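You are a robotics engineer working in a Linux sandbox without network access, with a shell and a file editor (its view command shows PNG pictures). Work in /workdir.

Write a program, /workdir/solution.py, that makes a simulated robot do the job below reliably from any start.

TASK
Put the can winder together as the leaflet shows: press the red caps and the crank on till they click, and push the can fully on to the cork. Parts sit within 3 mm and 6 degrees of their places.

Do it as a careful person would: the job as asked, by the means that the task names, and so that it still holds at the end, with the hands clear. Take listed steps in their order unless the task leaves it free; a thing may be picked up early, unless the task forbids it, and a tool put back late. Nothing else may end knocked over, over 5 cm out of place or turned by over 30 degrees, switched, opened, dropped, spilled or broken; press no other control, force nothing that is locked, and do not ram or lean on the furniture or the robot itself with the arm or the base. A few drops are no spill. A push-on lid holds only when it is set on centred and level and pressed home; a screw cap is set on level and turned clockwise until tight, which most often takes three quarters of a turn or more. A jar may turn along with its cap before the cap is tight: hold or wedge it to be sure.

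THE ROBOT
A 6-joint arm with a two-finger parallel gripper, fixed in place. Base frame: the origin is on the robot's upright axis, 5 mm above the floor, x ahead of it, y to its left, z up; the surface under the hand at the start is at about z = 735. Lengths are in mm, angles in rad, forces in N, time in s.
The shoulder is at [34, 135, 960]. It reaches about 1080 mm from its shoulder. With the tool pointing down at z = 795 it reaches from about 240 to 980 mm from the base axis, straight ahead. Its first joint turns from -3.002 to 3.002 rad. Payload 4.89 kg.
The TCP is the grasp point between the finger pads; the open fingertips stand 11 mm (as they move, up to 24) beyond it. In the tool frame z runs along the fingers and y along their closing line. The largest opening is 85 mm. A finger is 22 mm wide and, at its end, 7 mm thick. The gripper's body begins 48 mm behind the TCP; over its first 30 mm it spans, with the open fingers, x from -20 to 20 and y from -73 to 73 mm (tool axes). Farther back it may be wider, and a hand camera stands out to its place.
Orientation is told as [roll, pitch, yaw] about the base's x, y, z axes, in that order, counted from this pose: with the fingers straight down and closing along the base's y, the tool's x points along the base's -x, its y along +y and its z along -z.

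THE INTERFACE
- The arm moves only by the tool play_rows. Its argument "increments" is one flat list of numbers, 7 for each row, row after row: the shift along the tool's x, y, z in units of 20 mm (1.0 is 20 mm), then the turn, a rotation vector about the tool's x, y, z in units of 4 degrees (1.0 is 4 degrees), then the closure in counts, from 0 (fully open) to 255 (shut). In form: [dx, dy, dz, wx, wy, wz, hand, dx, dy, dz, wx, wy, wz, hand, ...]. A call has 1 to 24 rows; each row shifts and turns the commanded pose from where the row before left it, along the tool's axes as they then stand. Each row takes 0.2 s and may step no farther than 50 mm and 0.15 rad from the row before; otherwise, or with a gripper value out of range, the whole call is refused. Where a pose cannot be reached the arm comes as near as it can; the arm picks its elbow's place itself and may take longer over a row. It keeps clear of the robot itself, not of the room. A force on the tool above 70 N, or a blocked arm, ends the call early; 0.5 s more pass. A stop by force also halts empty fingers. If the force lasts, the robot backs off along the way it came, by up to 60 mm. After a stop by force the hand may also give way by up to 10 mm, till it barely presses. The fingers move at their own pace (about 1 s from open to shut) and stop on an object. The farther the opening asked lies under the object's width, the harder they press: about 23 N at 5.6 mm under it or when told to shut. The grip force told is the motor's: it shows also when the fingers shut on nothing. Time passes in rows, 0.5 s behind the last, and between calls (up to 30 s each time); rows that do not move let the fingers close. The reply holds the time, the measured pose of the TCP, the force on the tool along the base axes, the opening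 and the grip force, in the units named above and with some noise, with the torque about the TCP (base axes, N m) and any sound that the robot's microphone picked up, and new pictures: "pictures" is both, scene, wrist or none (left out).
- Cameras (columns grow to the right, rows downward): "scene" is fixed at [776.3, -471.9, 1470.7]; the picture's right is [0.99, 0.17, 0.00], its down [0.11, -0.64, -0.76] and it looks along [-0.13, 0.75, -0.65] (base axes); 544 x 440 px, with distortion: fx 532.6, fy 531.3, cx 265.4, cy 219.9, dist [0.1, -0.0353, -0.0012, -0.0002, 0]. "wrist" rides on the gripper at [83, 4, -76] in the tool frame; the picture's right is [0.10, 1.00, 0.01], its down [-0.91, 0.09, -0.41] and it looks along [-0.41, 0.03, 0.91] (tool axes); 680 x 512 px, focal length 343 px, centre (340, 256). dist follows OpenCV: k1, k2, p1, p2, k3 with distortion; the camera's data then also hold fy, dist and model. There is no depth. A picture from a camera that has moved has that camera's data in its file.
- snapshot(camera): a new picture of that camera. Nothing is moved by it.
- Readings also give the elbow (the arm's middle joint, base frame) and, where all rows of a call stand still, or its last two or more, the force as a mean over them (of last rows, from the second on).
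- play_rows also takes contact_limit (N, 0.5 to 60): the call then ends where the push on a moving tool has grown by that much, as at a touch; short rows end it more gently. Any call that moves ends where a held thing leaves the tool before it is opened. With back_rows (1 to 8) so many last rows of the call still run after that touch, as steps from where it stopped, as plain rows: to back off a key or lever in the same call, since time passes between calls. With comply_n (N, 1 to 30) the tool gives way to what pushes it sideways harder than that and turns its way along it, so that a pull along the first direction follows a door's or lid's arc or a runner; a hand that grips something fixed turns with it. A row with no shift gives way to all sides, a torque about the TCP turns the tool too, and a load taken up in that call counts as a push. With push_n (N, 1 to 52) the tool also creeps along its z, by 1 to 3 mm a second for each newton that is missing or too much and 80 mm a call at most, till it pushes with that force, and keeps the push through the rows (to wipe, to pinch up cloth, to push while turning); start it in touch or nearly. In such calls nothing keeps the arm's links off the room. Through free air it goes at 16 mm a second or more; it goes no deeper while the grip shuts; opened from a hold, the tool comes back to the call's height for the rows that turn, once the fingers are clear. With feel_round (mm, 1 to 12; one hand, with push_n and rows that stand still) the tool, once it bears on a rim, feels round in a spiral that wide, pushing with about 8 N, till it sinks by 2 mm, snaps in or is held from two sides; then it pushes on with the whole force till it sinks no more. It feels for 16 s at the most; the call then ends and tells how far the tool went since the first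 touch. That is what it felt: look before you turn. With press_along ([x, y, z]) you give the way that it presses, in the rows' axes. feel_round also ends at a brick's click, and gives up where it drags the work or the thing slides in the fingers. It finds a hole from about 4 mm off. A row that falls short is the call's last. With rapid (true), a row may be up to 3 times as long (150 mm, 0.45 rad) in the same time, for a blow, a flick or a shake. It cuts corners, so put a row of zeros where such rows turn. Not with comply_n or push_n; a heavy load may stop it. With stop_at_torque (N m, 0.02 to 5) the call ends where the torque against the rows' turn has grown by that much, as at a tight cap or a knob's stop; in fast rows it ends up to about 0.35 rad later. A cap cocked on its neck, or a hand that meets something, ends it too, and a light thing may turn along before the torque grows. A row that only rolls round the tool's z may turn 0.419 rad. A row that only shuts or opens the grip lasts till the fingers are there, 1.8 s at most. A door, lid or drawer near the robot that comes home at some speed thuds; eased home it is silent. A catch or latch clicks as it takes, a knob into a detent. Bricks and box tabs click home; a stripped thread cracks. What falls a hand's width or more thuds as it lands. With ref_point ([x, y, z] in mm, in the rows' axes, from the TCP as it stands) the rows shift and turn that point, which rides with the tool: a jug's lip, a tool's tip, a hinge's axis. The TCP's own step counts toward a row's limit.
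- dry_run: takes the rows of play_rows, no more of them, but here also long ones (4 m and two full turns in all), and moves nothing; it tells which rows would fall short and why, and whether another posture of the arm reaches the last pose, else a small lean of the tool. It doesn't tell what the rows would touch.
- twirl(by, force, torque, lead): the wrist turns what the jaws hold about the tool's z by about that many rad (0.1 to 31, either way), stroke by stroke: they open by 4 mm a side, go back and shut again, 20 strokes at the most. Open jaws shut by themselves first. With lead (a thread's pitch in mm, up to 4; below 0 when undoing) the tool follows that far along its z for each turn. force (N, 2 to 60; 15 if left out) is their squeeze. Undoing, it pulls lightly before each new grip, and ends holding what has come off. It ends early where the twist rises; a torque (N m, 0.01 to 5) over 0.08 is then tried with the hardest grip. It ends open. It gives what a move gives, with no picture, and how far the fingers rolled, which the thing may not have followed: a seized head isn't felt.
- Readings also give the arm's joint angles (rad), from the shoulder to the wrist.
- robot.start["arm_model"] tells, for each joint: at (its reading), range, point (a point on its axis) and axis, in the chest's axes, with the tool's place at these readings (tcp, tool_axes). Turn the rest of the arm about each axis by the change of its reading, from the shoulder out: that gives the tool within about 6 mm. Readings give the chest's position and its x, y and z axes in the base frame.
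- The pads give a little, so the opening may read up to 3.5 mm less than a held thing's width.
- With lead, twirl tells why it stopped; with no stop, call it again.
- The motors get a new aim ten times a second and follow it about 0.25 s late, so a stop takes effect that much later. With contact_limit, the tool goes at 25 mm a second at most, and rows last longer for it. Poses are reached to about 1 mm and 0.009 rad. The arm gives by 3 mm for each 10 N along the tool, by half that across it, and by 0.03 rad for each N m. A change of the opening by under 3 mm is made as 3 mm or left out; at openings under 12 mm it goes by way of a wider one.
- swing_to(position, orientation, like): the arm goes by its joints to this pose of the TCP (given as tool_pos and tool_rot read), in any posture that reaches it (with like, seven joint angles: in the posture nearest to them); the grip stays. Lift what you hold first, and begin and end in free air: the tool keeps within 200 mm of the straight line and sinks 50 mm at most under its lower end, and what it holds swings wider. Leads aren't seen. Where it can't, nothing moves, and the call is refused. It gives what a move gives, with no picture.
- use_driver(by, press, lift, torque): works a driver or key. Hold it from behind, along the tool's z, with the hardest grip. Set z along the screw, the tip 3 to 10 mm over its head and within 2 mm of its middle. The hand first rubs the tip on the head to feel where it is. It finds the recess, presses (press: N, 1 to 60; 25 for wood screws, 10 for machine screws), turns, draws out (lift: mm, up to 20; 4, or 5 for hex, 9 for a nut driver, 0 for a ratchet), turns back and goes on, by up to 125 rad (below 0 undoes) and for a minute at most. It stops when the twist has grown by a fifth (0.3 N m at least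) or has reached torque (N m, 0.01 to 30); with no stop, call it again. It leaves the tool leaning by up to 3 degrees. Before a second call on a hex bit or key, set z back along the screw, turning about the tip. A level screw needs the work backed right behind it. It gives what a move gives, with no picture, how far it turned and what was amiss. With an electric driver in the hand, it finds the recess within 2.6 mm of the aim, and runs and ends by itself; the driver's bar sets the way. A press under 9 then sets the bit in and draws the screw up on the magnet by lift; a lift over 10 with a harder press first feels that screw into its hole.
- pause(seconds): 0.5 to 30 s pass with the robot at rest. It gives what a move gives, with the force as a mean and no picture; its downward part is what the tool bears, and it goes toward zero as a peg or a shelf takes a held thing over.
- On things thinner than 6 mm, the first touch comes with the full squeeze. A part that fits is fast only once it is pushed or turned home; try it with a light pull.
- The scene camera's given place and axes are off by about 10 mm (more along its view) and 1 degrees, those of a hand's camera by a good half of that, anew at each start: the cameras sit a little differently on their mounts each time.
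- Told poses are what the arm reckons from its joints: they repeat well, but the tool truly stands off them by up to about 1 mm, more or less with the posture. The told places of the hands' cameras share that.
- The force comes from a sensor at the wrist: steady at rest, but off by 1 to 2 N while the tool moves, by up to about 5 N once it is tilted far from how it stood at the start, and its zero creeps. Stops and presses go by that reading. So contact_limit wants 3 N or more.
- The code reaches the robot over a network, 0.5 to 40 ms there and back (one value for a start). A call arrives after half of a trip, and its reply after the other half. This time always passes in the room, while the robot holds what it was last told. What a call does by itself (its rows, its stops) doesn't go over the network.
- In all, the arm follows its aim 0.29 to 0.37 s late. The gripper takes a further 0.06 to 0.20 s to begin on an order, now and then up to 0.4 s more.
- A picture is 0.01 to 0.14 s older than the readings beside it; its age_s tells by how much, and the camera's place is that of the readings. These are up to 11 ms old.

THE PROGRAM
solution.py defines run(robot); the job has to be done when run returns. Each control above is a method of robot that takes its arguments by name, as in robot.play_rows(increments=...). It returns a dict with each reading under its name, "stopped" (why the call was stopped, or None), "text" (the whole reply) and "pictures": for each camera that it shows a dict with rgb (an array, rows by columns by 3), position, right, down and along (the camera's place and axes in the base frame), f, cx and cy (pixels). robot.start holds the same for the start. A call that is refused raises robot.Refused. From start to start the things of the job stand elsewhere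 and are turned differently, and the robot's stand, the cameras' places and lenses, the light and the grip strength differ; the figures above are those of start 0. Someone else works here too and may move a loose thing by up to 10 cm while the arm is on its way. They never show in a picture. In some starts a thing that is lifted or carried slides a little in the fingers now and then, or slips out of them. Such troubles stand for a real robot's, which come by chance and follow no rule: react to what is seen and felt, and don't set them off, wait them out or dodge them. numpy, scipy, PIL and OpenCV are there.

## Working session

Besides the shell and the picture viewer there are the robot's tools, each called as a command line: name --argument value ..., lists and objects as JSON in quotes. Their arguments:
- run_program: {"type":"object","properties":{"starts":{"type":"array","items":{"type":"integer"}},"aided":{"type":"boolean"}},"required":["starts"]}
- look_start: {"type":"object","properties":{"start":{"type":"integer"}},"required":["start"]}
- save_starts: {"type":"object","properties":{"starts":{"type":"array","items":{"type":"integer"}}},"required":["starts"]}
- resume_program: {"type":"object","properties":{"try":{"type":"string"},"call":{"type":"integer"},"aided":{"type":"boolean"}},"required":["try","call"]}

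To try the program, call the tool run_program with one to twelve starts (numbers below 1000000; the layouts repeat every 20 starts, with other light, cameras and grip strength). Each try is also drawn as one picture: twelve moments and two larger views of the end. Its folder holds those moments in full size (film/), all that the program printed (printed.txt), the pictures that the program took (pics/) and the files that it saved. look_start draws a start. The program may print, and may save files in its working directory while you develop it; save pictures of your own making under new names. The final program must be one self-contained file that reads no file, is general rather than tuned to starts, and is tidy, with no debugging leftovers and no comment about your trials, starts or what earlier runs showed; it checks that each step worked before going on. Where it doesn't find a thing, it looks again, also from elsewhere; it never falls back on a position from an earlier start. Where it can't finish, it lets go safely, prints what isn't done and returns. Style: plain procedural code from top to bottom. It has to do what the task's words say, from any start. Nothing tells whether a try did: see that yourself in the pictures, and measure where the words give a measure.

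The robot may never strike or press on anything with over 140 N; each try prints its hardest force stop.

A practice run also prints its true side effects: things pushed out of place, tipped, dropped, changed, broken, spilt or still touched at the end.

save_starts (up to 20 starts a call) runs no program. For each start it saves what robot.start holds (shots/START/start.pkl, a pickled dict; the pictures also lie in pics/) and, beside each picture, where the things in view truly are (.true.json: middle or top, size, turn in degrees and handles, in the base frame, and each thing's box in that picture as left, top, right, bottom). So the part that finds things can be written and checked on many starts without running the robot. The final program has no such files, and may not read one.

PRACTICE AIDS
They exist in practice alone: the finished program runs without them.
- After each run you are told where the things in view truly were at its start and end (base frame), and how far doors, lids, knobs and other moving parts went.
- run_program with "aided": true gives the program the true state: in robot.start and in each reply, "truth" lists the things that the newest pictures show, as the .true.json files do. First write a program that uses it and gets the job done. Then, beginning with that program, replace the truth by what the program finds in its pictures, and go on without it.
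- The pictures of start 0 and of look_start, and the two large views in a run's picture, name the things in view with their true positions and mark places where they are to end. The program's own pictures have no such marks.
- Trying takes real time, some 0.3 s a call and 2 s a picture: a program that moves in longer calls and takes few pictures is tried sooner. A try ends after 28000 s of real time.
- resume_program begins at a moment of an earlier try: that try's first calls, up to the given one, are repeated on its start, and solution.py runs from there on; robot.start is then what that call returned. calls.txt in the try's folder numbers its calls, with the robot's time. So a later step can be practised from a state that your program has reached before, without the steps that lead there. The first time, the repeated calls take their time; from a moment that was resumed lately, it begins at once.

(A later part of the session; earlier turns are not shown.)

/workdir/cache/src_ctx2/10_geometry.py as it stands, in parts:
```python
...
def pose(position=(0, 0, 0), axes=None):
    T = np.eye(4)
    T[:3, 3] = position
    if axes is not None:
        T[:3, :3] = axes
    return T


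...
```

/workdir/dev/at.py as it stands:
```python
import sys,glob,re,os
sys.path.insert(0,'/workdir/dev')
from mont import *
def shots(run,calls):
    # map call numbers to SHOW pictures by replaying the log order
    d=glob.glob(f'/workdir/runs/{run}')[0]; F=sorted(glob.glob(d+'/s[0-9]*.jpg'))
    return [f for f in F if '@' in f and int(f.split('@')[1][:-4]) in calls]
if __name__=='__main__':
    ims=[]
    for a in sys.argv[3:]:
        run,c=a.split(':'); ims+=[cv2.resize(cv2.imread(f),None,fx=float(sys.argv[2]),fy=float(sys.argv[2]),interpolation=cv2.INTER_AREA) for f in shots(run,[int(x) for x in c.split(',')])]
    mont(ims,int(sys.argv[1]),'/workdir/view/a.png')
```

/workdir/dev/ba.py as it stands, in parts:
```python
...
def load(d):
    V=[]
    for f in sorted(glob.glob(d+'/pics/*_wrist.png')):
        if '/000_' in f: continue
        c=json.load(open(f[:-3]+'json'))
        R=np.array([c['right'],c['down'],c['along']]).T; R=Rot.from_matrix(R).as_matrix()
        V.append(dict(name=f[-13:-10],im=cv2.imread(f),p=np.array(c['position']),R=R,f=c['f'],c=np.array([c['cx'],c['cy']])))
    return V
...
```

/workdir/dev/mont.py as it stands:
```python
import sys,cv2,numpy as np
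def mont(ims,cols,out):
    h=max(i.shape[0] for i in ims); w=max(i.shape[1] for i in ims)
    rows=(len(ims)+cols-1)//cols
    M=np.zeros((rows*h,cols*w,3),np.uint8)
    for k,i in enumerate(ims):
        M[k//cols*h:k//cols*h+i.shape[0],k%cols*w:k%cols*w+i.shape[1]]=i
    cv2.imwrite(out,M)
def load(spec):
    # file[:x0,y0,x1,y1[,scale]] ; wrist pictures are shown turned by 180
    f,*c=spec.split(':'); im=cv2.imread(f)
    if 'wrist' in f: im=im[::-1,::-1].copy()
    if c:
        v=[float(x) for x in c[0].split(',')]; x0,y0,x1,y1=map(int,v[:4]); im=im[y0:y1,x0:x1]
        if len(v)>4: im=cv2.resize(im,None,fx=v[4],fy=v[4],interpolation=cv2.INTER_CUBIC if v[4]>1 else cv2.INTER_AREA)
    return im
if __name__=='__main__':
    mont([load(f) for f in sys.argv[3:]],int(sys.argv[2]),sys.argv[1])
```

run_program --starts '[0,1,3,7,8,10]' --aided true

```text
start 0: the program ran to its end; ended at 4465 s after 1930 calls; force stops 0; side effects: none; picture: runs/017_start0/film.png
truly, at the start (base frame, mm): slotted post middle [601.0, 251.0, 793.0], turned 67.0 degrees; slotted post middle [974.0, 36.0, 785.0], turned -171.0 degrees; winder spindle middle [446.0, 437.0, 767.0], turned -135.0 degrees; edged can middle [788.0, 102.0, 766.0], turned 45.0 degrees; twine spool middle [849.0, 169.0, 771.0], turned -170.0 degrees; green twine guide middle [894.0, 83.0, 786.0], turned -37.0 degrees; red post cap middle [534.0, 319.0, 751.0], turned -150.0 degrees; red post cap middle [450.0, 638.0, 748.0], turned -16.0 degrees; crank middle [565.0, 491.0, 755.0], turned 1.0 degrees; winder base middle [693.0, 321.0, 781.0], turned -45.0 degrees; blue work board middle [680.0, 321.0, 753.0], turned -45.0 degrees
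truly, at the end (base frame, mm): slotted post middle [655.0, 307.0, 804.0], turned -46.0 degrees; slotted post middle [595.0, 369.0, 805.0], turned 134.0 degrees; winder spindle middle [641.0, 321.0, 841.0], turned 39.0 degrees; edged can middle [788.0, 102.0, 766.0], turned 45.0 degrees; twine spool middle [850.0, 170.0, 771.0], turned -170.0 degrees; green twine guide middle [895.0, 84.0, 786.0], turned -37.0 degrees; red post cap middle [586.0, 124.0, 748.0], turned 0.0 degrees; red post cap middle [449.0, 641.0, 748.0], turned -18.0 degrees; crank middle [565.0, 492.0, 755.0], turned 1.0 degrees; winder base middle [685.0, 329.0, 781.0], turned -46.0 degrees; blue work board middle [680.0, 322.0, 753.0], turned -45.0 degrees
Not done: cap at the crank's end; cap at the can's end; crank; can; twine guide; spool

start 1: the program ran to its end; ended at 646 s after 308 calls; force stops 0; side effects: none; picture: runs/017_start1/film.png
truly, at the start (base frame, mm): slotted post middle [768.0, 151.0, 800.0], turned 129.0 degrees; slotted post middle [617.0, 123.0, 751.0], turned -8.0 degrees; winder spindle middle [332.0, 530.0, 773.0], turned -130.0 degrees; edged can middle [704.0, 222.0, 773.0], turned 50.0 degrees; twine spool middle [719.0, 309.0, 778.0], turned -55.0 degrees; green twine guide middle [806.0, 171.0, 793.0], turned 118.0 degrees; red post cap middle [393.0, 579.0, 758.0], turned -17.0 degrees; red post cap middle [399.0, 740.0, 758.0], turned 119.0 degrees; crank middle [463.0, 584.0, 761.0], turned 10.0 degrees; winder base middle [591.0, 434.0, 788.0], turned -40.0 degrees; blue work board middle [577.0, 433.0, 760.0], turned -40.0 degrees
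truly, at the end (base frame, mm): slotted post middle [563.0, 409.0, 811.0], turned 140.0 degrees; slotted post middle [498.0, 464.0, 811.0], turned 140.0 degrees; winder spindle middle [551.0, 419.0, 848.0], turned 49.0 degrees; edged can middle [607.0, 371.0, 848.0], turned -133.0 degrees; twine spool middle [670.0, 419.0, 806.0], turned -70.0 degrees; green twine guide middle [626.0, 462.0, 804.0], turned 140.0 degrees; red post cap middle [498.0, 464.0, 861.0], turned -41.0 degrees; red post cap middle [563.0, 409.0, 861.0], turned -40.0 degrees; crank middle [465.0, 491.0, 827.0], turned 47.0 degrees; winder base middle [590.0, 434.0, 788.0], turned -40.0 degrees; blue work board middle [577.0, 433.0, 760.0], turned -40.0 degrees; can winder leaflet middle [765.0, 602.0, 874.0], turned -41.0 degrees
The can winder is assembled.

start 3: the program ran to its end; ended at 667 s after 308 calls; force stops 0; side effects: none; picture: runs/017_start3/film.png
truly, at the start (base frame, mm): slotted post middle [1053.0, -29.0, 750.0], turned -83.0 degrees; slotted post middle [763.0, 131.0, 801.0], turned 125.0 degrees; winder spindle middle [470.0, 430.0, 773.0], turned -125.0 degrees; edged can middle [820.0, 61.0, 773.0], turned 43.0 degrees; twine spool middle [855.0, 214.0, 778.0], turned 53.0 degrees; green twine guide middle [928.0, 13.0, 793.0], turned 17.0 degrees; red post cap middle [498.0, 603.0, 757.0], turned 124.0 degrees; red post cap middle [631.0, 533.0, 757.0], turned -117.0 degrees; crank middle [593.0, 471.0, 761.0], turned -178.0 degrees
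truly, at the end (base frame, mm): slotted post middle [631.0, 341.0, 812.0], turned -47.0 degrees; slotted post middle [690.0, 278.0, 812.0], turned 133.0 degrees; winder spindle middle [679.0, 289.0, 850.0], turned 43.0 degrees; edged can middle [730.0, 233.0, 850.0], turned -139.0 degrees; twine spool middle [800.0, 275.0, 807.0], turned 102.0 degrees; green twine guide middle [761.0, 324.0, 805.0], turned 133.0 degrees; red post cap middle [631.0, 341.0, 864.0], turned -47.0 degrees; red post cap middle [690.0, 278.0, 864.0], turned 133.0 degrees; crank middle [600.0, 373.0, 829.0], turned 34.0 degrees; winder base middle [722.0, 300.0, 788.0], turned -47.0 degrees; blue work board middle [708.0, 301.0, 759.0], turned -47.0 degrees; can winder leaflet middle [895.0, 474.0, 873.0], turned -47.0 degrees
The can winder is assembled.

start 7: the program ran to its end; ended at 768 s after 413 calls; force stops 0; side effects: none; picture: runs/017_start7/film.png
truly, at the start (base frame, mm): slotted post middle [1019.0, 63.0, 782.0], turned 21.0 degrees; slotted post middle [1028.0, 172.0, 790.0], turned 123.0 degrees; winder spindle middle [502.0, 467.0, 764.0], turned -137.0 degrees; edged can middle [830.0, 121.0, 764.0], turned 43.0 degrees; twine spool middle [876.0, 168.0, 769.0], turned 92.0 degrees; green twine guide middle [909.0, 84.0, 783.0], turned 172.0 degrees; red post cap middle [565.0, 506.0, 749.0], turned 12.0 degrees; red post cap middle [498.0, 651.0, 746.0], turned -158.0 degrees; crank middle [628.0, 523.0, 752.0], turned 44.0 degrees
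truly, at the end (base frame, mm): slotted post middle [656.0, 383.0, 801.0], turned -47.0 degrees; slotted post middle [714.0, 321.0, 801.0], turned 133.0 degrees; winder spindle middle [702.0, 333.0, 838.0], turned 43.0 degrees; edged can middle [752.0, 279.0, 838.0], turned -138.0 degrees; twine spool middle [819.0, 318.0, 796.0], turned 89.0 degrees; green twine guide middle [781.0, 365.0, 794.0], turned 133.0 degrees; red post cap middle [657.0, 382.0, 851.0], turned -47.0 degrees; red post cap middle [714.0, 321.0, 851.0], turned 133.0 degrees; crank middle [627.0, 414.0, 817.0], turned 24.0 degrees; winder base middle [744.0, 343.0, 778.0], turned -47.0 degrees; blue work board middle [731.0, 343.0, 751.0], turned -47.0 degrees; can winder leaflet middle [918.0, 515.0, 865.0], turned -47.0 degrees
The can winder is assembled.

start 8: the program ran to its end; ended at 659 s after 304 calls; force stops 0; side effects: none; picture: runs/017_start8/film.png
truly, at the start (base frame, mm): slotted post middle [843.0, 60.0, 805.0], turned -94.0 degrees; slotted post middle [667.0, -1.0, 755.0], turned 53.0 degrees; winder spindle middle [459.0, 405.0, 778.0], turned -139.0 degrees; edged can middle [786.0, 37.0, 778.0], turned 41.0 degrees; twine spool middle [871.0, 184.0, 783.0], turned -178.0 degrees; green twine guide middle [879.0, -21.0, 798.0], turned 156.0 degrees; red post cap middle [426.0, 548.0, 761.0], turned -112.0 degrees; red post cap middle [496.0, 484.0, 762.0], turned 20.0 degrees; crank middle [591.0, 445.0, 765.0], turned -29.0 degrees
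truly, at the end (base frame, mm): slotted post middle [673.0, 247.0, 817.0], turned -49.0 degrees; slotted post middle [616.0, 313.0, 817.0], turned 131.0 degrees; winder spindle middle [662.0, 260.0, 854.0], turned 41.0 degrees; edged can middle [712.0, 203.0, 854.0], turned -144.0 degrees; twine spool middle [783.0, 241.0, 811.0], turned 169.0 degrees; green twine guide middle [745.0, 290.0, 809.0], turned 131.0 degrees; red post cap middle [673.0, 247.0, 867.0], turned 131.0 degrees; red post cap middle [616.0, 313.0, 868.0], turned -49.0 degrees; crank middle [588.0, 347.0, 833.0], turned -137.0 degrees; winder base middle [705.0, 269.0, 793.0], turned -49.0 degrees; blue work board middle [691.0, 270.0, 764.0], turned -49.0 degrees; can winder leaflet middle [884.0, 436.0, 878.0], turned -49.0 degrees
The can winder is assembled.

start 10: the program ran to its end; ended at 603 s after 292 calls; force stops 0; side effects: none; picture: runs/017_start10/film.png
truly, at the start (base frame, mm): slotted post middle [602.0, 257.0, 792.0], turned 137.0 degrees; slotted post middle [967.0, 92.0, 783.0], turned -71.0 degrees; winder spindle middle [361.0, 489.0, 764.0], turned -131.0 degrees; edged can middle [746.0, 166.0, 764.0], turned 49.0 degrees; twine spool middle [788.0, 289.0, 769.0], turned -5.0 degrees; green twine guide middle [853.0, 111.0, 785.0], turned 106.0 degrees; red post cap middle [427.0, 645.0, 748.0], turned 27.0 degrees; red post cap middle [308.0, 648.0, 744.0], turned 148.0 degrees; crank middle [481.0, 534.0, 751.0], turned 23.0 degrees
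truly, at the end (base frame, mm): slotted post middle [600.0, 361.0, 804.0], turned 139.0 degrees; slotted post middle [533.0, 420.0, 804.0], turned -41.0 degrees; winder spindle middle [587.0, 372.0, 842.0], turned 49.0 degrees; edged can middle [646.0, 322.0, 842.0], turned -138.0 degrees; twine spool middle [711.0, 372.0, 798.0], turned -28.0 degrees; green twine guide middle [666.0, 416.0, 796.0], turned 139.0 degrees; red post cap middle [533.0, 419.0, 855.0], turned -41.0 degrees; red post cap middle [600.0, 361.0, 855.0], turned -41.0 degrees; crank middle [499.0, 448.0, 820.0], turned 45.0 degrees; winder base middle [629.0, 388.0, 779.0], turned -41.0 degrees; blue work board middle [615.0, 387.0, 750.0], turned -41.0 degrees; can winder leaflet middle [781.0, 580.0, 864.0], turned -41.0 degrees
The can winder is assembled.
```

```bash
cd /workdir; python3 dev/brief.py 017
```

```text
017_start0 |pos NH@24 |pos |spi |cap 22N NH@121 h@124(3,0d,q0.36) 1N NH@139 15N NH@160 14N NH@182 h@185(11,4d,q0.39) 1N NH@200 2N NH@219 1N NH@236 1N NH@252 h@255(0,0d,q0.23) pre@265:0.1 h@278(1,3d) 20N NH@298 h@301(0,0d,q0.32) 1N NH@317 1N NH@334 18N NH@356 h@359(13,12d,q0.4) 17N NH@380 2N NH@398 3N NH@416 2N NH@435 h@438(4,3d,q0.36) 20N NH@473 h@476(1,8d,q0.36) 14N NH@497 15N NH@518 15N NH@540 h@543(1,0d,q0.28) 1N NH@558 2N NH@574 1N NH@590 1N NH@607 h@610(2,6d,q0.32) h@626(0,3d) 20N NH@646 h@649(0,0d,q0.34) 1N NH@664 1N NH@683 16N NH@702 h@705(12,8d,q0.34) 1N NH@720 2N NH@739 14N NH@761 2N NH@779 h@782(2,20d,q0.4) 21N NH@819 h@822(0,6d,q0.33) 19N NH@845 1N NH@863 15N NH@884 h@887(3,4d,q0.32) 16N NH@909 10N NH@928 10N NH@946 1N NH@962 h@965(2,0d,q0.29) h@981(0,3d) 21N NH@1001 h@1004(5,45d,q0.43) 21N NH@1025 2N NH@1043 1N NH@1061 h@1064(1,0d,q0.49) 16N NH@1083 5N NH@1101 15N NH@1121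 1N NH@1140 h@1143(4,0d,q0.23) h@1161(3,0d) 10N NH@1170 9N NH@1182 8N NH@1190 9N NH@1200 10N NH@1212 10N NH@1220 9N NH@1230 23N NH@1253 h@1256(4,0d,q0.23) 10N NH@1282 8N NH@1294 9N NH@1302 9N NH@1312 8N NH@1324 7N NH@1334 8N NH@1342 21N NH@1365 h@1368(1,16d,q0.27) REFUSED@1395 REFUSED@1402 REFUSED@1411 REFUSED@1419 h@1420(2,3d) REFUSED@1428 REFUSED@1437 REFUSED@1446 REFUSED@1455 REFUSED@1465 8N NH@1468 REFUSED@1477 REFUSED@1485 ROUTEsho@1486 REFUSED@1495 ROUTEsho@1495 REFUSED@1504 REFUSED@1514 REFUSED@1523 REFUSED@1532 REFUSED@1541 REFUSED@1551 8N NH@1555 REFUSED@1565 REFUSED@1574 REFUSED@1583 REFUSED@1592 REFUSED@1602 15N NH@1603 REFUSED@1613 REFUSED@1622 REFUSED@1631 REFUSED@1640 REFUSED@1650 15N NH@1651 REFUSED@1660 REFUSED@1668 REFUSED@1678 REFUSED@1687 REFUSED@1697 REFUSED@1706 REFUSED@1715 REFUSED@1724 9N NH@1733 REFUSED@1743 REFUSED@1752 REFUSED@1761 REFUSED@1770 54N NH@1797 REFUSED@1808 REFUSED@1818 REFUSED@1828 REFUSED@1838 REFUSED@1849 31N NH@1863 REFUSED@1873 REFUSED@1882 REFUSED@1891 REFUSED@1900 REFUSED@1908 4N NH@1922 h@1925(3,32d,q0.27) 
     pos 1,0,0 pos 0,-1,0 spi -1,0,0 cap -22,-77,-102 cap -106,-77,-102 cra -81,66,-65 can 169,-50,-75 gui 301,-68,-11 spo 149,-35,-28 >> Not done: cap at the crank's end; cap at the can's end; crank; can; twine guide; spool
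017_start1 |pos |pos h@47(0,3d) NH@55 |spi |cap 29Ns |cap 32Ns |cra 2Ns TU@192 |can 9N TU@237 |gui |spo TU@295 |Non 
     pos 0,1,-1 pos 0,1,-1 spi 0,1,0 cap 0,1,0 cap 0,1,0 cra -1,0,0 can -1,1,0 gui 0,1,0 spo 0,1,0 >> OK
017_start3 |pos |pos stop@34 |spi |cap 19Ns |cap h@142(1,3d) 8N NH@151 15Ns |cra h@181(1,3d) 2Ns TU@200 |can 8N TU@244 |gui |spo |Non 
     pos -1,0,0 pos 0,-1,0 spi -1,-1,1 cap 0,-1,2 cap -1,0,2 cra -2,-2,1 can -1,-1,1 gui -1,1,1 spo -1,0,1 >> OK
017_start7 |pos NH@30 |pos NH@75 |spi |cap 19Ns |cap h@155(0,3d) 22Ns |cra 2Ns |can POP@244 POP@244 8Ns PRESScap@251 55N PRESScap@279 53N PRESScan@303 8N TU@324 |gui NH@354 NH@363 NH@373 |spo |Non 
     pos 0,0,-1 pos -1,-1,-1 spi -2,-1,0 cap 0,-1,1 cap 0,0,1 cra -2,-1,0 can -1,0,0 gui 0,0,0 spo 0,-1,0 >> OK
017_start8 |pos |pos |spi |cap 9Ns |cap 13Ns |cra 1Ns TU@167 |can 8N TU@211 TU@222 |gui NH@257 |spo |Non 
     pos 1,0,0 pos -1,0,0 spi -1,0,0 cap -1,0,1 cap 1,0,0 cra -2,1,1 can -1,0,0 gui 1,0,0 spo 0,1,0 >> OK
017_start10 |pos |pos |spi |cap 24Ns |cap 32Ns |cra 2Ns TU@177 |can 9N TU@223 |gui |spo |Non 
     pos 1,0,0 pos -1,1,0 spi -1,0,0 cap 0,0,0 cap 1,0,0 cra -1,0,0 can -1,0,0 gui 0,0,0 spo -1,0,-1 >> OK
```

```bash
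cd /workdir && cat > dev/lg.sh <<'E'
#!/bin/bash
# lg.sh RUN from to
awk -v a=$2 -v b=$3 '{n=substr($1,2)+0; if(n>=a&&n<=b) print}' /workdir/runs/$1/log.txt | cut -c1-170
E
chmod +x dev/lg.sh; dev/lg.sh 017_start0 95 124; echo; dev/lg.sh 017_start0 17 36 | grep -v check; echo; dev/lg.sh 017_start7 20 40| grep -v check;  dev/lg.sh 017_start7 238 252; grep -E "^\[24[3-6]\]" runs/017_start7/replies.txt | grep -o "heard.*"
```

```text
[95] closed 47.2 47.23 22.8 [-0.3  -0.09  0.21]
[98] hold 0.72 0.72 [-0.12 -0.03 -0.06] [ 0.02  0.07 -0.02]
[98] base 0.94 1 [-0.07  0.07 -0.01] -0.02
[104] push [-0.36  0.08  2.73] [ 1.13 -0.18  0.15] None 47.2
[105] push [-0.22  0.22  2.13] [ 1.31 -0.1   2.75] None 47.2
[106] push [0.06 0.37 2.03] [ 0.81 -0.02  5.85] None 47.2
[107] push [-0.01  0.72  1.93] [ 0.88 -1.07  9.9 ] None 47.2
[108] push [0.48 0.79 2.03] [ 0.09 -1.15 14.42] None 47.2
[109] push [-0.08  0.79  1.93] [ 1.04 -1.17 18.46] None 47.2
[110] push [0.69 0.86 0.43] [ 0.24 -1.8  20.8 ] None 47.2
[111] push [ 0.41  1.01 -1.37] [ 0.65 -1.96 20.74] None 47.2
[112] push [ 0.34  0.93 -3.17] [-0.24 -1.2  20.52] None 47.5
[113] push [ 0.69  1.15 -5.17] [-0.56 -1.78 20.71] None 47.5
[114] push [ 0.62  1.08 -7.27] [-0.54 -1.17 20.55] None 47.2
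[115] push [ 0.41  1.01 -8.87] [ 0.74 -2.3  21.47] None 47.2
[116] push [  0.62   0.65 -10.97] [-0.35 -0.17 20.48] None 47.2
[117] push [  0.55   0.86 -12.87] [ 0.29 -0.66 20.29] None 47.2
[118] push [  0.69   0.86 -15.47] [-0.54 -0.17 20.31] None 47.2
[119] push [  0.48   0.51 -16.47] [-0.57  0.63 20.11] None 47.2
[120] push [  0.55   0.86 -19.17] [-0.27 -0.53 20.37] None 47.2
[121] NOT HOME cap at the crank's end
[124] hold 0.33 0.36 [-0.64 -0.06 -2.44] [0.01 0.16 0.  ]
[124] base 0.94 1 [ 0.06  0.17 -0.05] -0.01

[18] hold 0.67 0.69 [ 0.07  0.13 -1.13] [-0.32  0.04  0.05]
[18] base 0.97 1 [-0.12 -0.05  0.11] 0.0
[21] stopped stopped in row 4: the force on the tool changed by as much a
[21] push [ 0.43  0.51 16.99] [ 0.45 -0.33  0.59] None 40.9
[22] push [ 0.43  0.51 16.99] [-0.15 -1.11  4.93] None 40.9
[23] push [ 0.5   0.72 16.89] [-0.92 -2.33 11.2 ] None 40.9
[24] NOT HOME post at the can's end
[27] hold 0.69 0.69 [-0.11 -0.4   0.06] [ 0.21 -0.12  0.  ]
[27] base 0.98 1 [ 0.03 -0.22 -0.01] -0.02
[30] push [-0.27  0.33  2.94] [0.25 0.5  0.91] None 40.9
[31] push [-0.41  0.19  0.44] [0.25 0.92 0.44] None 40.9
[32] push [-0.27  0.19  0.04] [ 0.25 -0.09  3.88] None 40.9
[33] push [-0.2   0.26  0.04] [ 0.03 -0.85  7.1 ] None 40.9

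[21] hold 0.73 0.73 [ 0.02 -0.16  0.13] [-0.12 -0.02 -0.03]
[21] base 0.93 1 [-0.22 -0.12  0.04] 0.01
[27] stopped stopped in row 5: the force on the tool changed by as much a
[27] push [ 0.26  0.37 16.49] [-0.19 -0.67  0.34] None 18.3
[28] push [-0.02  0.36 16.39] [-1.34 -1.84  6.14] None 18.3
[29] push [-0.01  0.22 16.39] [-1.35 -3.22 11.73] None 18.3
[30] NOT HOME post at the can's end
[33] hold 0.77 0.77 [-0.07 -0.38 -0.01] [-0.06 -0.1  -0.1 ]
[33] base 0.93 1 [ 0.22 -0.01  0.09] -0.01
[39] stopped stopped in row 5: the force on the tool changed by as much a
[39] push [ 0.13 -0.42 15.93] [-2.02 -6.1   5.61] None 18.3
[40] push [ 0.27 -0.56 12.43] [-0.49 -1.34 -0.77] None 18.3
[238] push [-3.62 -0.03  0.39] [4.29 0.2  0.55] None 44.3
[239] push [-4.98  0.27  0.29] [4.66 0.05 0.84] None 44.3
[240] push [-5.83  0.23  0.39] [4.82 0.43 0.47] None 44.3
[241] push [-7.44 -0.04  0.19] [4.19 0.42 0.83] None 44.3
[242] push [-8.51  0.12  0.09] [4.51 0.63 0.47] None 44.3
[243] push [-8.8   0.11  0.09] [6.34 0.46 2.18] None 44.3
[244] POP
[244] POP
[244] push [-10.28   0.12   0.19] [7.13 0.77 0.09] pop 44.3
[245] push [-10.64   0.18   0.09] [7.73 0.29 0.47] snap 44.3
[251] base 0.85 1 [-0.4   0.06 -0.06] -0.0
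[251] check can 0.82 0.74 [-5.97 -0.48 -0.78] [-0.26 -1.51  0.65]
[251] check crank 0.65 0.49 [-6.13 -0.68  0.24] [ 0.38  1.09 -0.17]
[251] check cap at the can's end 0.69 0.89 [ 3.33 -0.03  0.24] [-0.37  0.34 -0.16]
[251] check cap at the crank's end 0.67 0.89 [-5.34 -0.24  0.58] [-0.85 -1.12  0.27]
[251] check spindle 0.7 0.51 [-5.75 -0.92  2.18] [-0.03  0.74  0.28]
[251] check post at the crank's end 0.6 0.57 [-0.03  0.21  0.05] [ 0.26 -3.03 -0.23]
[251] check post at the can's end 0.7 0.52 [-0.42  0.23  0.04] [ 0.14  1.92 -0.08]
[251] FINAL pos 1,-1,0 pos -2,-1,0 spi -6,-1,0 cap -5,-1,0 cap 3,-1,0 cra -6,-1,1 can -5,-1,0 gui 293,-97,-12 spo 149,-60,-28
[251] askew? [ 3.18 -5.72] -5.75 0.38
[251] PRESS cap True
heard: pop
heard: snap
```

```bash
cd /workdir && ls runs/017_start0/s0[0-4]*.jpg | xargs -n1 basename | tr '\n' ' '; python3 dev/at.py 4 0.8 '017_start0:98,99,103,104,105,124' '017_start7:20,21,22,23,24,25,26,33,34'
```

```text
s000_post@11.jpg s001_post@11.jpg s002_post@12.jpg s003_post@18.jpg s004_post@27.jpg s005_post@39.jpg s006_post@39.jpg s007_post@39.jpg s008_post@41.jpg s009_post@41.jpg s010_post@42.jpg s011_post@48.jpg s012_post@63.jpg s013_post@63.jpg s014_post@63.jpg s015_spindle@65.jpg s016_spindle@65.jpg s017_spindle@66.jpg s018_spindle@74.jpg s019_spindle@89.jpg s020_spindle@89.jpg s021_spindle@89.jpg s022_cap@91.jpg s023_cap@91.jpg s024_cap@92.jpg s025_cap@98.jpg s026_cap@124.jpg s027_cap@185.jpg s028_cap@255.jpg s029_cap@262.jpg s030_cap@262.jpg s031_cap@262.jpg s032_cap@264.jpg s033_cap@264.jpg s034_cap@265.jpg s035_cap@268.jpg s036_cap@268.jpg s037_cap@268.jpg s038_cap@270.jpg s039_cap@270.jpg s040_cap@271.jpg s041_cap@278.jpg s042_cap@301.jpg s043_cap@359.jpg s044_cap@438.jpg s045_cap@445.jpg s046_cap@445.jpg s047_cap@445.jpg s048_cap@447.jpg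 s049_cap@447.jpg 
```

View /workdir/view/a.png

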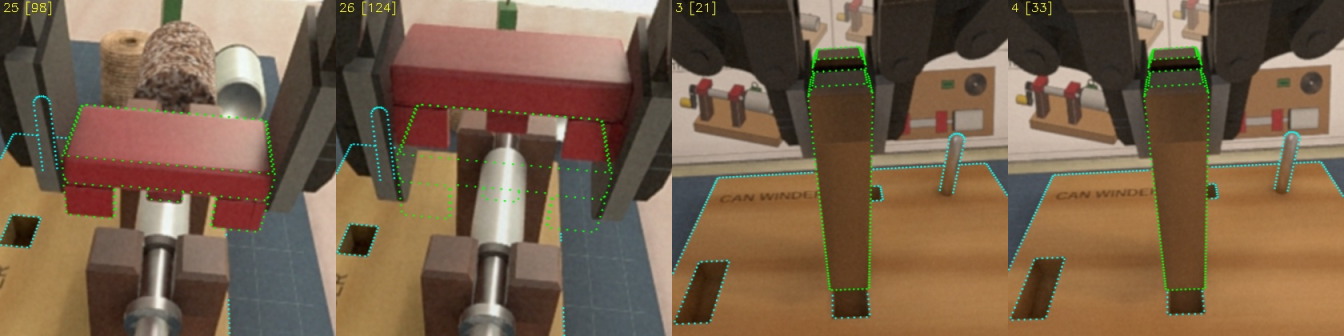

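```bash
cd /workdir && dev/lg.sh 017_start7 340 385 | grep -v check; cd dev; python3 - <<'E'
import pickle,glob,numpy as np
for r in ('017_start7','017_start0'):
  for f in sorted(glob.glob(f'/workdir/runs/{r}/state*'),key=lambda f:int(f.split('_')[-2]))[-9::4]:
    R=pickle.load(open(f,'rb'))[0]['base'].pose[:3,:3]; print(f[-30:],abs(R@R.T-np.eye(3)).max())
E
```

```text
[340] at grasp [-0.31 -0.06  0.29] [ 1.   0.7 -0.3]
[342] closed 26.0 25.94 45.9 [ 0.86  0.61 -0.35]
[345] hold 0.61 0.64 [ 0.42 -0.11 -1.16] [-0.06  2.1   0.01]
[345] base 0.91 1 [ 0.2   0.27 -0.24] 0.01
[351] stopped stopped in row 5: the force on the tool changed by as much a
[351] push [ 0.18  0.39 17.48] [0.48 0.83 0.39] None 26.0
[352] push [ 0.18  0.39 17.48] [-0.51 -0.59  5.84] None 26.0
[353] push [ 0.17  0.54 17.38] [-1.15 -1.89 11.17] None 26.0
[354] NOT HOME twine guide
[357] hold 0.62 0.62 [-0.13  0.   -0.07] [-0.08 -0.49  0.03]
[357] base 0.9 1 [-0.18  0.07 -0.26] -0.02
[360] stopped stopped in row 5: the force on the tool changed by as much a
[360] push [ 0.17 -0.1  17.72] [ 0.03 -0.57  0.77] None 26.0
[361] push [ 0.17 -0.1  17.72] [-0.96 -1.74  5.98] None 26.0
[362] push [ 0.1  -0.03 17.62] [-1.54 -2.96 11.39] None 26.0
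[363] NOT HOME twine guide
[370] stopped stopped in row 4: the force on the tool changed by as much a
[370] push [-0.01  0.37 17.82] [ 1.14 -0.18  0.61] None 26.0
[371] push [ 0.19  0.73 17.92] [ 0.32 -1.18  6.17] None 26.0
[372] push [ 0.06  0.58 17.82] [ 0.34 -1.26 11.25] None 26.0
[373] NOT HOME twine guide
[378] push [-0.12  0.26  3.82] [0.4  0.   0.79] None 26.0
[379] push [-0.19  0.19  1.72] [-0.63 -0.39  1.04] None 26.0
[380] push [-0.33  0.04  1.32] [-0.67 -0.52  5.04] None 26.0
[381] push [-0.26  0.11  1.32] [-1.44 -1.84  9.18] None 26.0
start7/state_335_inspected.pkl 1.9548818275261226e-07
017_start7/state_376_hover.pkl 1.7598256911721677e-06
start7/state_412_inspected.pkl 4.7521341428602426e-05
_start0/state_1372_attempt.pkl 0.2858900661975551
17_start0/state_1640_hover.pkl 0.2858900661975551
17_start0/state_1900_hover.pkl 0.2858900661975551
```

```bash
cd /workdir && for s in 1 3 7 8 10; do awk '/=====/{k=$3} / hold /{print k, $0}' runs/017_start$s/log.txt; done | sort -s -k1,1 | cut -c1-90 | sed 's/hold//' | paste - - | column -t -s$'\t'; dev/lg.sh 017_start1 47 66;  dev/lg.sh 017_start3 142 162; dev/lg.sh 017_start8 245 266
```

```text
[47] hold 0.74 0.78 [-0.09 -0.43 -0.16] [ 0.04  2.66 -0.02]
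[47] base 0.92 1 [-0.18 -0.11 -0.14] 0.01
[53] stopped stopped in row 5: the force on the tool changed by as much a
[53] push [-0.28 -0.23 16.4 ] [-0.6   0.28  1.23] None 41.1
[54] push [-0.27 -0.09 16.4 ] [-0.27 -1.24  7.45] None 41.1
[55] NOT HOME post at the crank's end
[58] hold 0.81 0.81 [-0.3  -0.05  0.41] [-0.05 -0.11  0.07]
[58] base 0.93 1 [-0.01  0.18  0.03] 0.01
[64] push [-0.56 -0.06  2.28] [-2.25  0.97  0.92] None 41.1
[65] push [-0.7  -0.04  0.48] [-1.11  0.25  0.66] None 41.1
[66] push [-0.99 -0.02  0.48] [-0.71 -1.36  4.94] None 41.1
[142] hold 0.63 0.66 [-0.17  0.15  0.88] [ 0.04 -3.06 -0.04]
[142] base 0.97 1 [-0.13  0.04 -0.05] 0.04
[148] stopped stopped in row 5: the force on the tool changed by as much a
[148] push [0.4  0.15 8.9 ] [-0.73 -0.01  0.62] None 49.1
[149] push [0.61 0.23 8.9 ] [-0.65 -0.31  3.97] None 49.1
[150] push [0.96 0.31 8.8 ] [-0.8  -0.84  8.08] None 49.1
[151] NOT HOME cap at the can's end
[154] hold 0.65 0.65 [-0.01  0.06  0.08] [ 0.02 -0.11 -0.01]
[154] base 0.97 1 [ 0.21 -0.14 -0.22] -0.02
[157] stopped stopped in row 5: the force on the tool changed by as much a
[157] push [0.1  0.56 9.04] [0.01 0.51 0.53] None 49.1
[158] push [0.17 0.49 7.24] [1.39 0.1  1.59] None 49.1
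[159] push [0.38 0.43 4.44] [0.96 0.31 0.18] None 49.1
[160] push [0.53 0.44 2.54] [1.06 0.5  0.01] None 49.1
[161] push [0.8  0.59 1.24] [1.32 0.22 2.2 ] None 49.1
[162] push [0.44 0.93 0.84] [ 1.93 -0.58  6.02] None 49.1
[245] closed 26.6 26.8 19.8 [-0.79 -0.64 -0.38]
[248] hold 0.71 0.73 [ 0.46  0.23 -1.32] [-0.08  2.13  0.03]
[248] base 0.93 1 [ 0.24 -0.11 -0.16] 0.01
[254] stopped stopped in row 5: the force on the tool changed by as much a
[254] push [-0.58  0.28 17.37] [0.31 0.79 0.58] None 26.6
[255] push [-0.35  0.09 17.37] [-0.41 -0.94  6.18] None 26.6
[256] push [-0.49  0.08 17.27] [-1.57 -2.09 12.04] None 26.6
[257] NOT HOME twine guide
[260] hold 0.72 0.72 [-0.14  0.02  0.05] [ 0.01 -0.67 -0.  ]
[260] base 0.92 1 [-0.13  0.23 -0.05] 0.0
[266] stopped stopped in row 5: the force on the tool changed by as much a
[266] push [ 0.31 -1.01 15.57] [ 0.16 -0.26 -0.38] None 26.6bash: column: command not found
```

```bash
cd /workdir && for s in 1 3 7 8 10; do awk -v s=$s '/=====/{k=substr($3,1,3)} / hold /{print k, s, $0}' runs/017_start$s/log.txt; done | sort -s -k1,1 | sed 's/hold//' | python3 -c "
import sys,re
for l in sys.stdin:
    w=re.sub(r'[\[\]]',' ',l).split(); print(w[0],w[1],w[3],w[4],'x%.1f y%.1f z%.1f sw%.1f'%tuple(float(w[i]) for i in (5,6,7,9)))
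" | paste - - -; cat dev/t_hold.py
```

```text
can 1 0.75 0.75 x-0.0 y0.1 z-0.1 sw-0.1	can 3 0.81 0.81 x-0.0 y0.2 z-0.4 sw-0.1	can 7 0.78 0.78 x0.2 y-0.3 z0.8 sw0.2
can 8 0.77 0.77 x-0.1 y0.3 z-0.6 sw0.0	can 10 0.82 0.82 x-0.1 y0.5 z-0.7 sw0.1	cap 1 0.74 0.74 x-0.1 y-0.2 z0.6 sw0.2
cap 1 0.74 0.74 x-0.1 y-0.0 z-0.3 sw0.2	cap 3 0.65 0.68 x-0.1 y0.2 z0.5 sw0.1	cap 3 0.63 0.66 x-0.2 y0.1 z0.9 sw-3.1
cap 3 0.65 0.65 x-0.0 y0.1 z0.1 sw-0.1	cap 7 0.65 0.65 x0.0 y-0.3 z1.1 sw-0.1	cap 7 0.67 0.7 x-0.0 y-0.2 z-0.4 sw2.9
cap 8 0.72 0.72 x-0.1 y-0.0 z-0.1 sw0.4	cap 8 0.69 0.69 x-0.0 y0.2 z-0.3 sw0.4	cap 10 0.75 0.75 x-0.1 y0.1 z0.2 sw0.2
cap 10 0.75 0.75 x-0.0 y0.1 z0.1 sw0.1	cra 1 0.7 0.7 x-0.0 y-0.1 z-0.6 sw0.1	cra 3 0.63 0.68 x-0.2 y0.6 z0.5 sw-2.8
cra 7 0.7 0.7 x-0.0 y-0.1 z0.0 sw-0.2	cra 8 0.63 0.65 x-0.2 y-0.0 z1.5 sw-0.2	cra 10 0.72 0.72 x0.1 y0.1 z0.2 sw0.1
pos 1 0.72 0.72 x0.1 y-0.1 z-0.3 sw0.2	pos 1 0.74 0.78 x-0.1 y-0.4 z-0.2 sw2.7	pos 1 0.81 0.81 x-0.3 y-0.1 z0.4 sw-0.1
pos 3 0.73 0.73 x0.2 y0.3 z0.2 sw0.4	pos 3 0.69 0.69 x0.3 y0.4 z-0.3 sw0.1	pos 3 0.65 0.67 x-1.2 y0.3 z0.9 sw0.2
pos 7 0.73 0.73 x0.0 y-0.2 z0.1 sw-0.0	pos 7 0.77 0.77 x-0.1 y-0.4 z-0.0 sw-0.1	pos 7 0.67 0.7 x1.0 y-0.1 z-0.4 sw2.1
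pos 7 0.68 0.68 x-0.1 y-0.1 z0.5 sw-0.4	pos 8 0.73 0.73 x0.1 y0.2 z0.3 sw0.1	pos 8 0.77 0.77 x-0.0 y0.1 z0.1 sw0.2
pos 10 0.75 0.75 x0.2 y0.0 z0.2 sw0.4	pos 10 0.79 0.79 x0.2 y0.1 z0.1 sw0.3	spi 1 0.79 0.79 x0.0 y-0.2 z0.1 sw0.3
spi 3 0.82 0.82 x0.0 y0.4 z0.0 sw0.3	spi 7 0.8 0.8 x0.0 y-0.3 z0.3 sw0.2	spi 8 0.82 0.82 x0.0 y0.5 z-0.1 sw0.4
spi 10 0.77 0.77 x-0.0 y0.3 z-0.1 sw0.3	spo 1 0.7 0.7 x-0.0 y-0.2 z0.4 sw-0.1	spo 3 0.62 0.62 x-0.1 y0.4 z-0.5 sw-0.4
spo 7 0.79 0.79 x-0.1 y-0.4 z0.4 sw-0.2	spo 8 0.74 0.74 x-0.0 y0.1 z-0.5 sw0.1	spo 10 0.9 0.91 x0.1 y0.0 z-0.7 sw-0.2
twi 1 0.65 0.65 x0.1 y-0.1 z0.0 sw0.6	twi 3 0.77 0.77 x0.1 y0.5 z-0.4 sw0.7	twi 7 0.61 0.64 x0.4 y-0.1 z-1.2 sw2.1
twi 7 0.62 0.62 x-0.1 y0.0 z-0.1 sw-0.5	twi 8 0.71 0.73 x0.5 y0.2 z-1.3 sw2.1	twi 8 0.72 0.72 x-0.1 y0.0 z0.1 sw-0.7
twi 10 0.67 0.67 x0.1 y0.1 z-0.6 sw0.6		
from env import *
NAMES={v:k for k,v in KIND.items()}
def one(f):
    job,V,p,T,tr=load_show(f); tr=tr['things'] if isinstance(tr,dict) else tr
    tool=V[-1]['tool']; H=job.hold; m=apply(tool@H,p.shape['middle']); job.held=p
    job.down_at_grip=-(p.pose@inverse(H))[2,:3]
    c=[t for t in tr or [] if t['name']==NAMES[p.kind]]
    if not c: return None
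    t=min(c,key=lambda t:np.linalg.norm(t['centre']-m)); out=[]; t0=time.time()
    for sl,sw in((0,0),(5,0),(4,4),(3,-10)):
        job.hold=nudged(H,np.r_[tool[2,:3]*sl,0,sw*DEG,0],Z*12)
        h,q=fit_hold(job,V); e=(apply(tool@h,p.shape['middle'])-t['centre'])@tool[:3,:3]
        out.append([e[0],e[2],rotvec_of(h@inverse(H))[1]/DEG,q])
    return f,p.kind,np.array(out),(time.time()-t0)/4
F=[];last=None
for f in sorted(sum((glob.glob(f'/workdir/runs/{a}*/h*.pkl') for a in sys.argv[1:]),[])):
    D=pickle.load(open(f,'rb')); key=(f.split('/')[-2],tuple(D['things'][D['part']][1][:3,3].round()))
    if key!=last: F.append(f)
    last=key
R=[r for r in pmap(one,F) if r]
for k in KINDS:
    A=np.array([r[2] for r in R if r[1]==k]); print(k,len(A),'mean',A[:,0].mean(0),'sd',A[:,0].std(0),'minq %.2f'%A[:,0,3].min(),'%.1fs'%np.mean([r[3] for r in R if r[1]==k]))
for f,k,A,_ in R:
    bad=(abs(A[:,:3])>[2,2.5,3.5]).any(1)
    if bad.any(): print(f[14:],[(int(i),A[i].round(1).tolist()) for i in np.flatnonzero(bad)])
```

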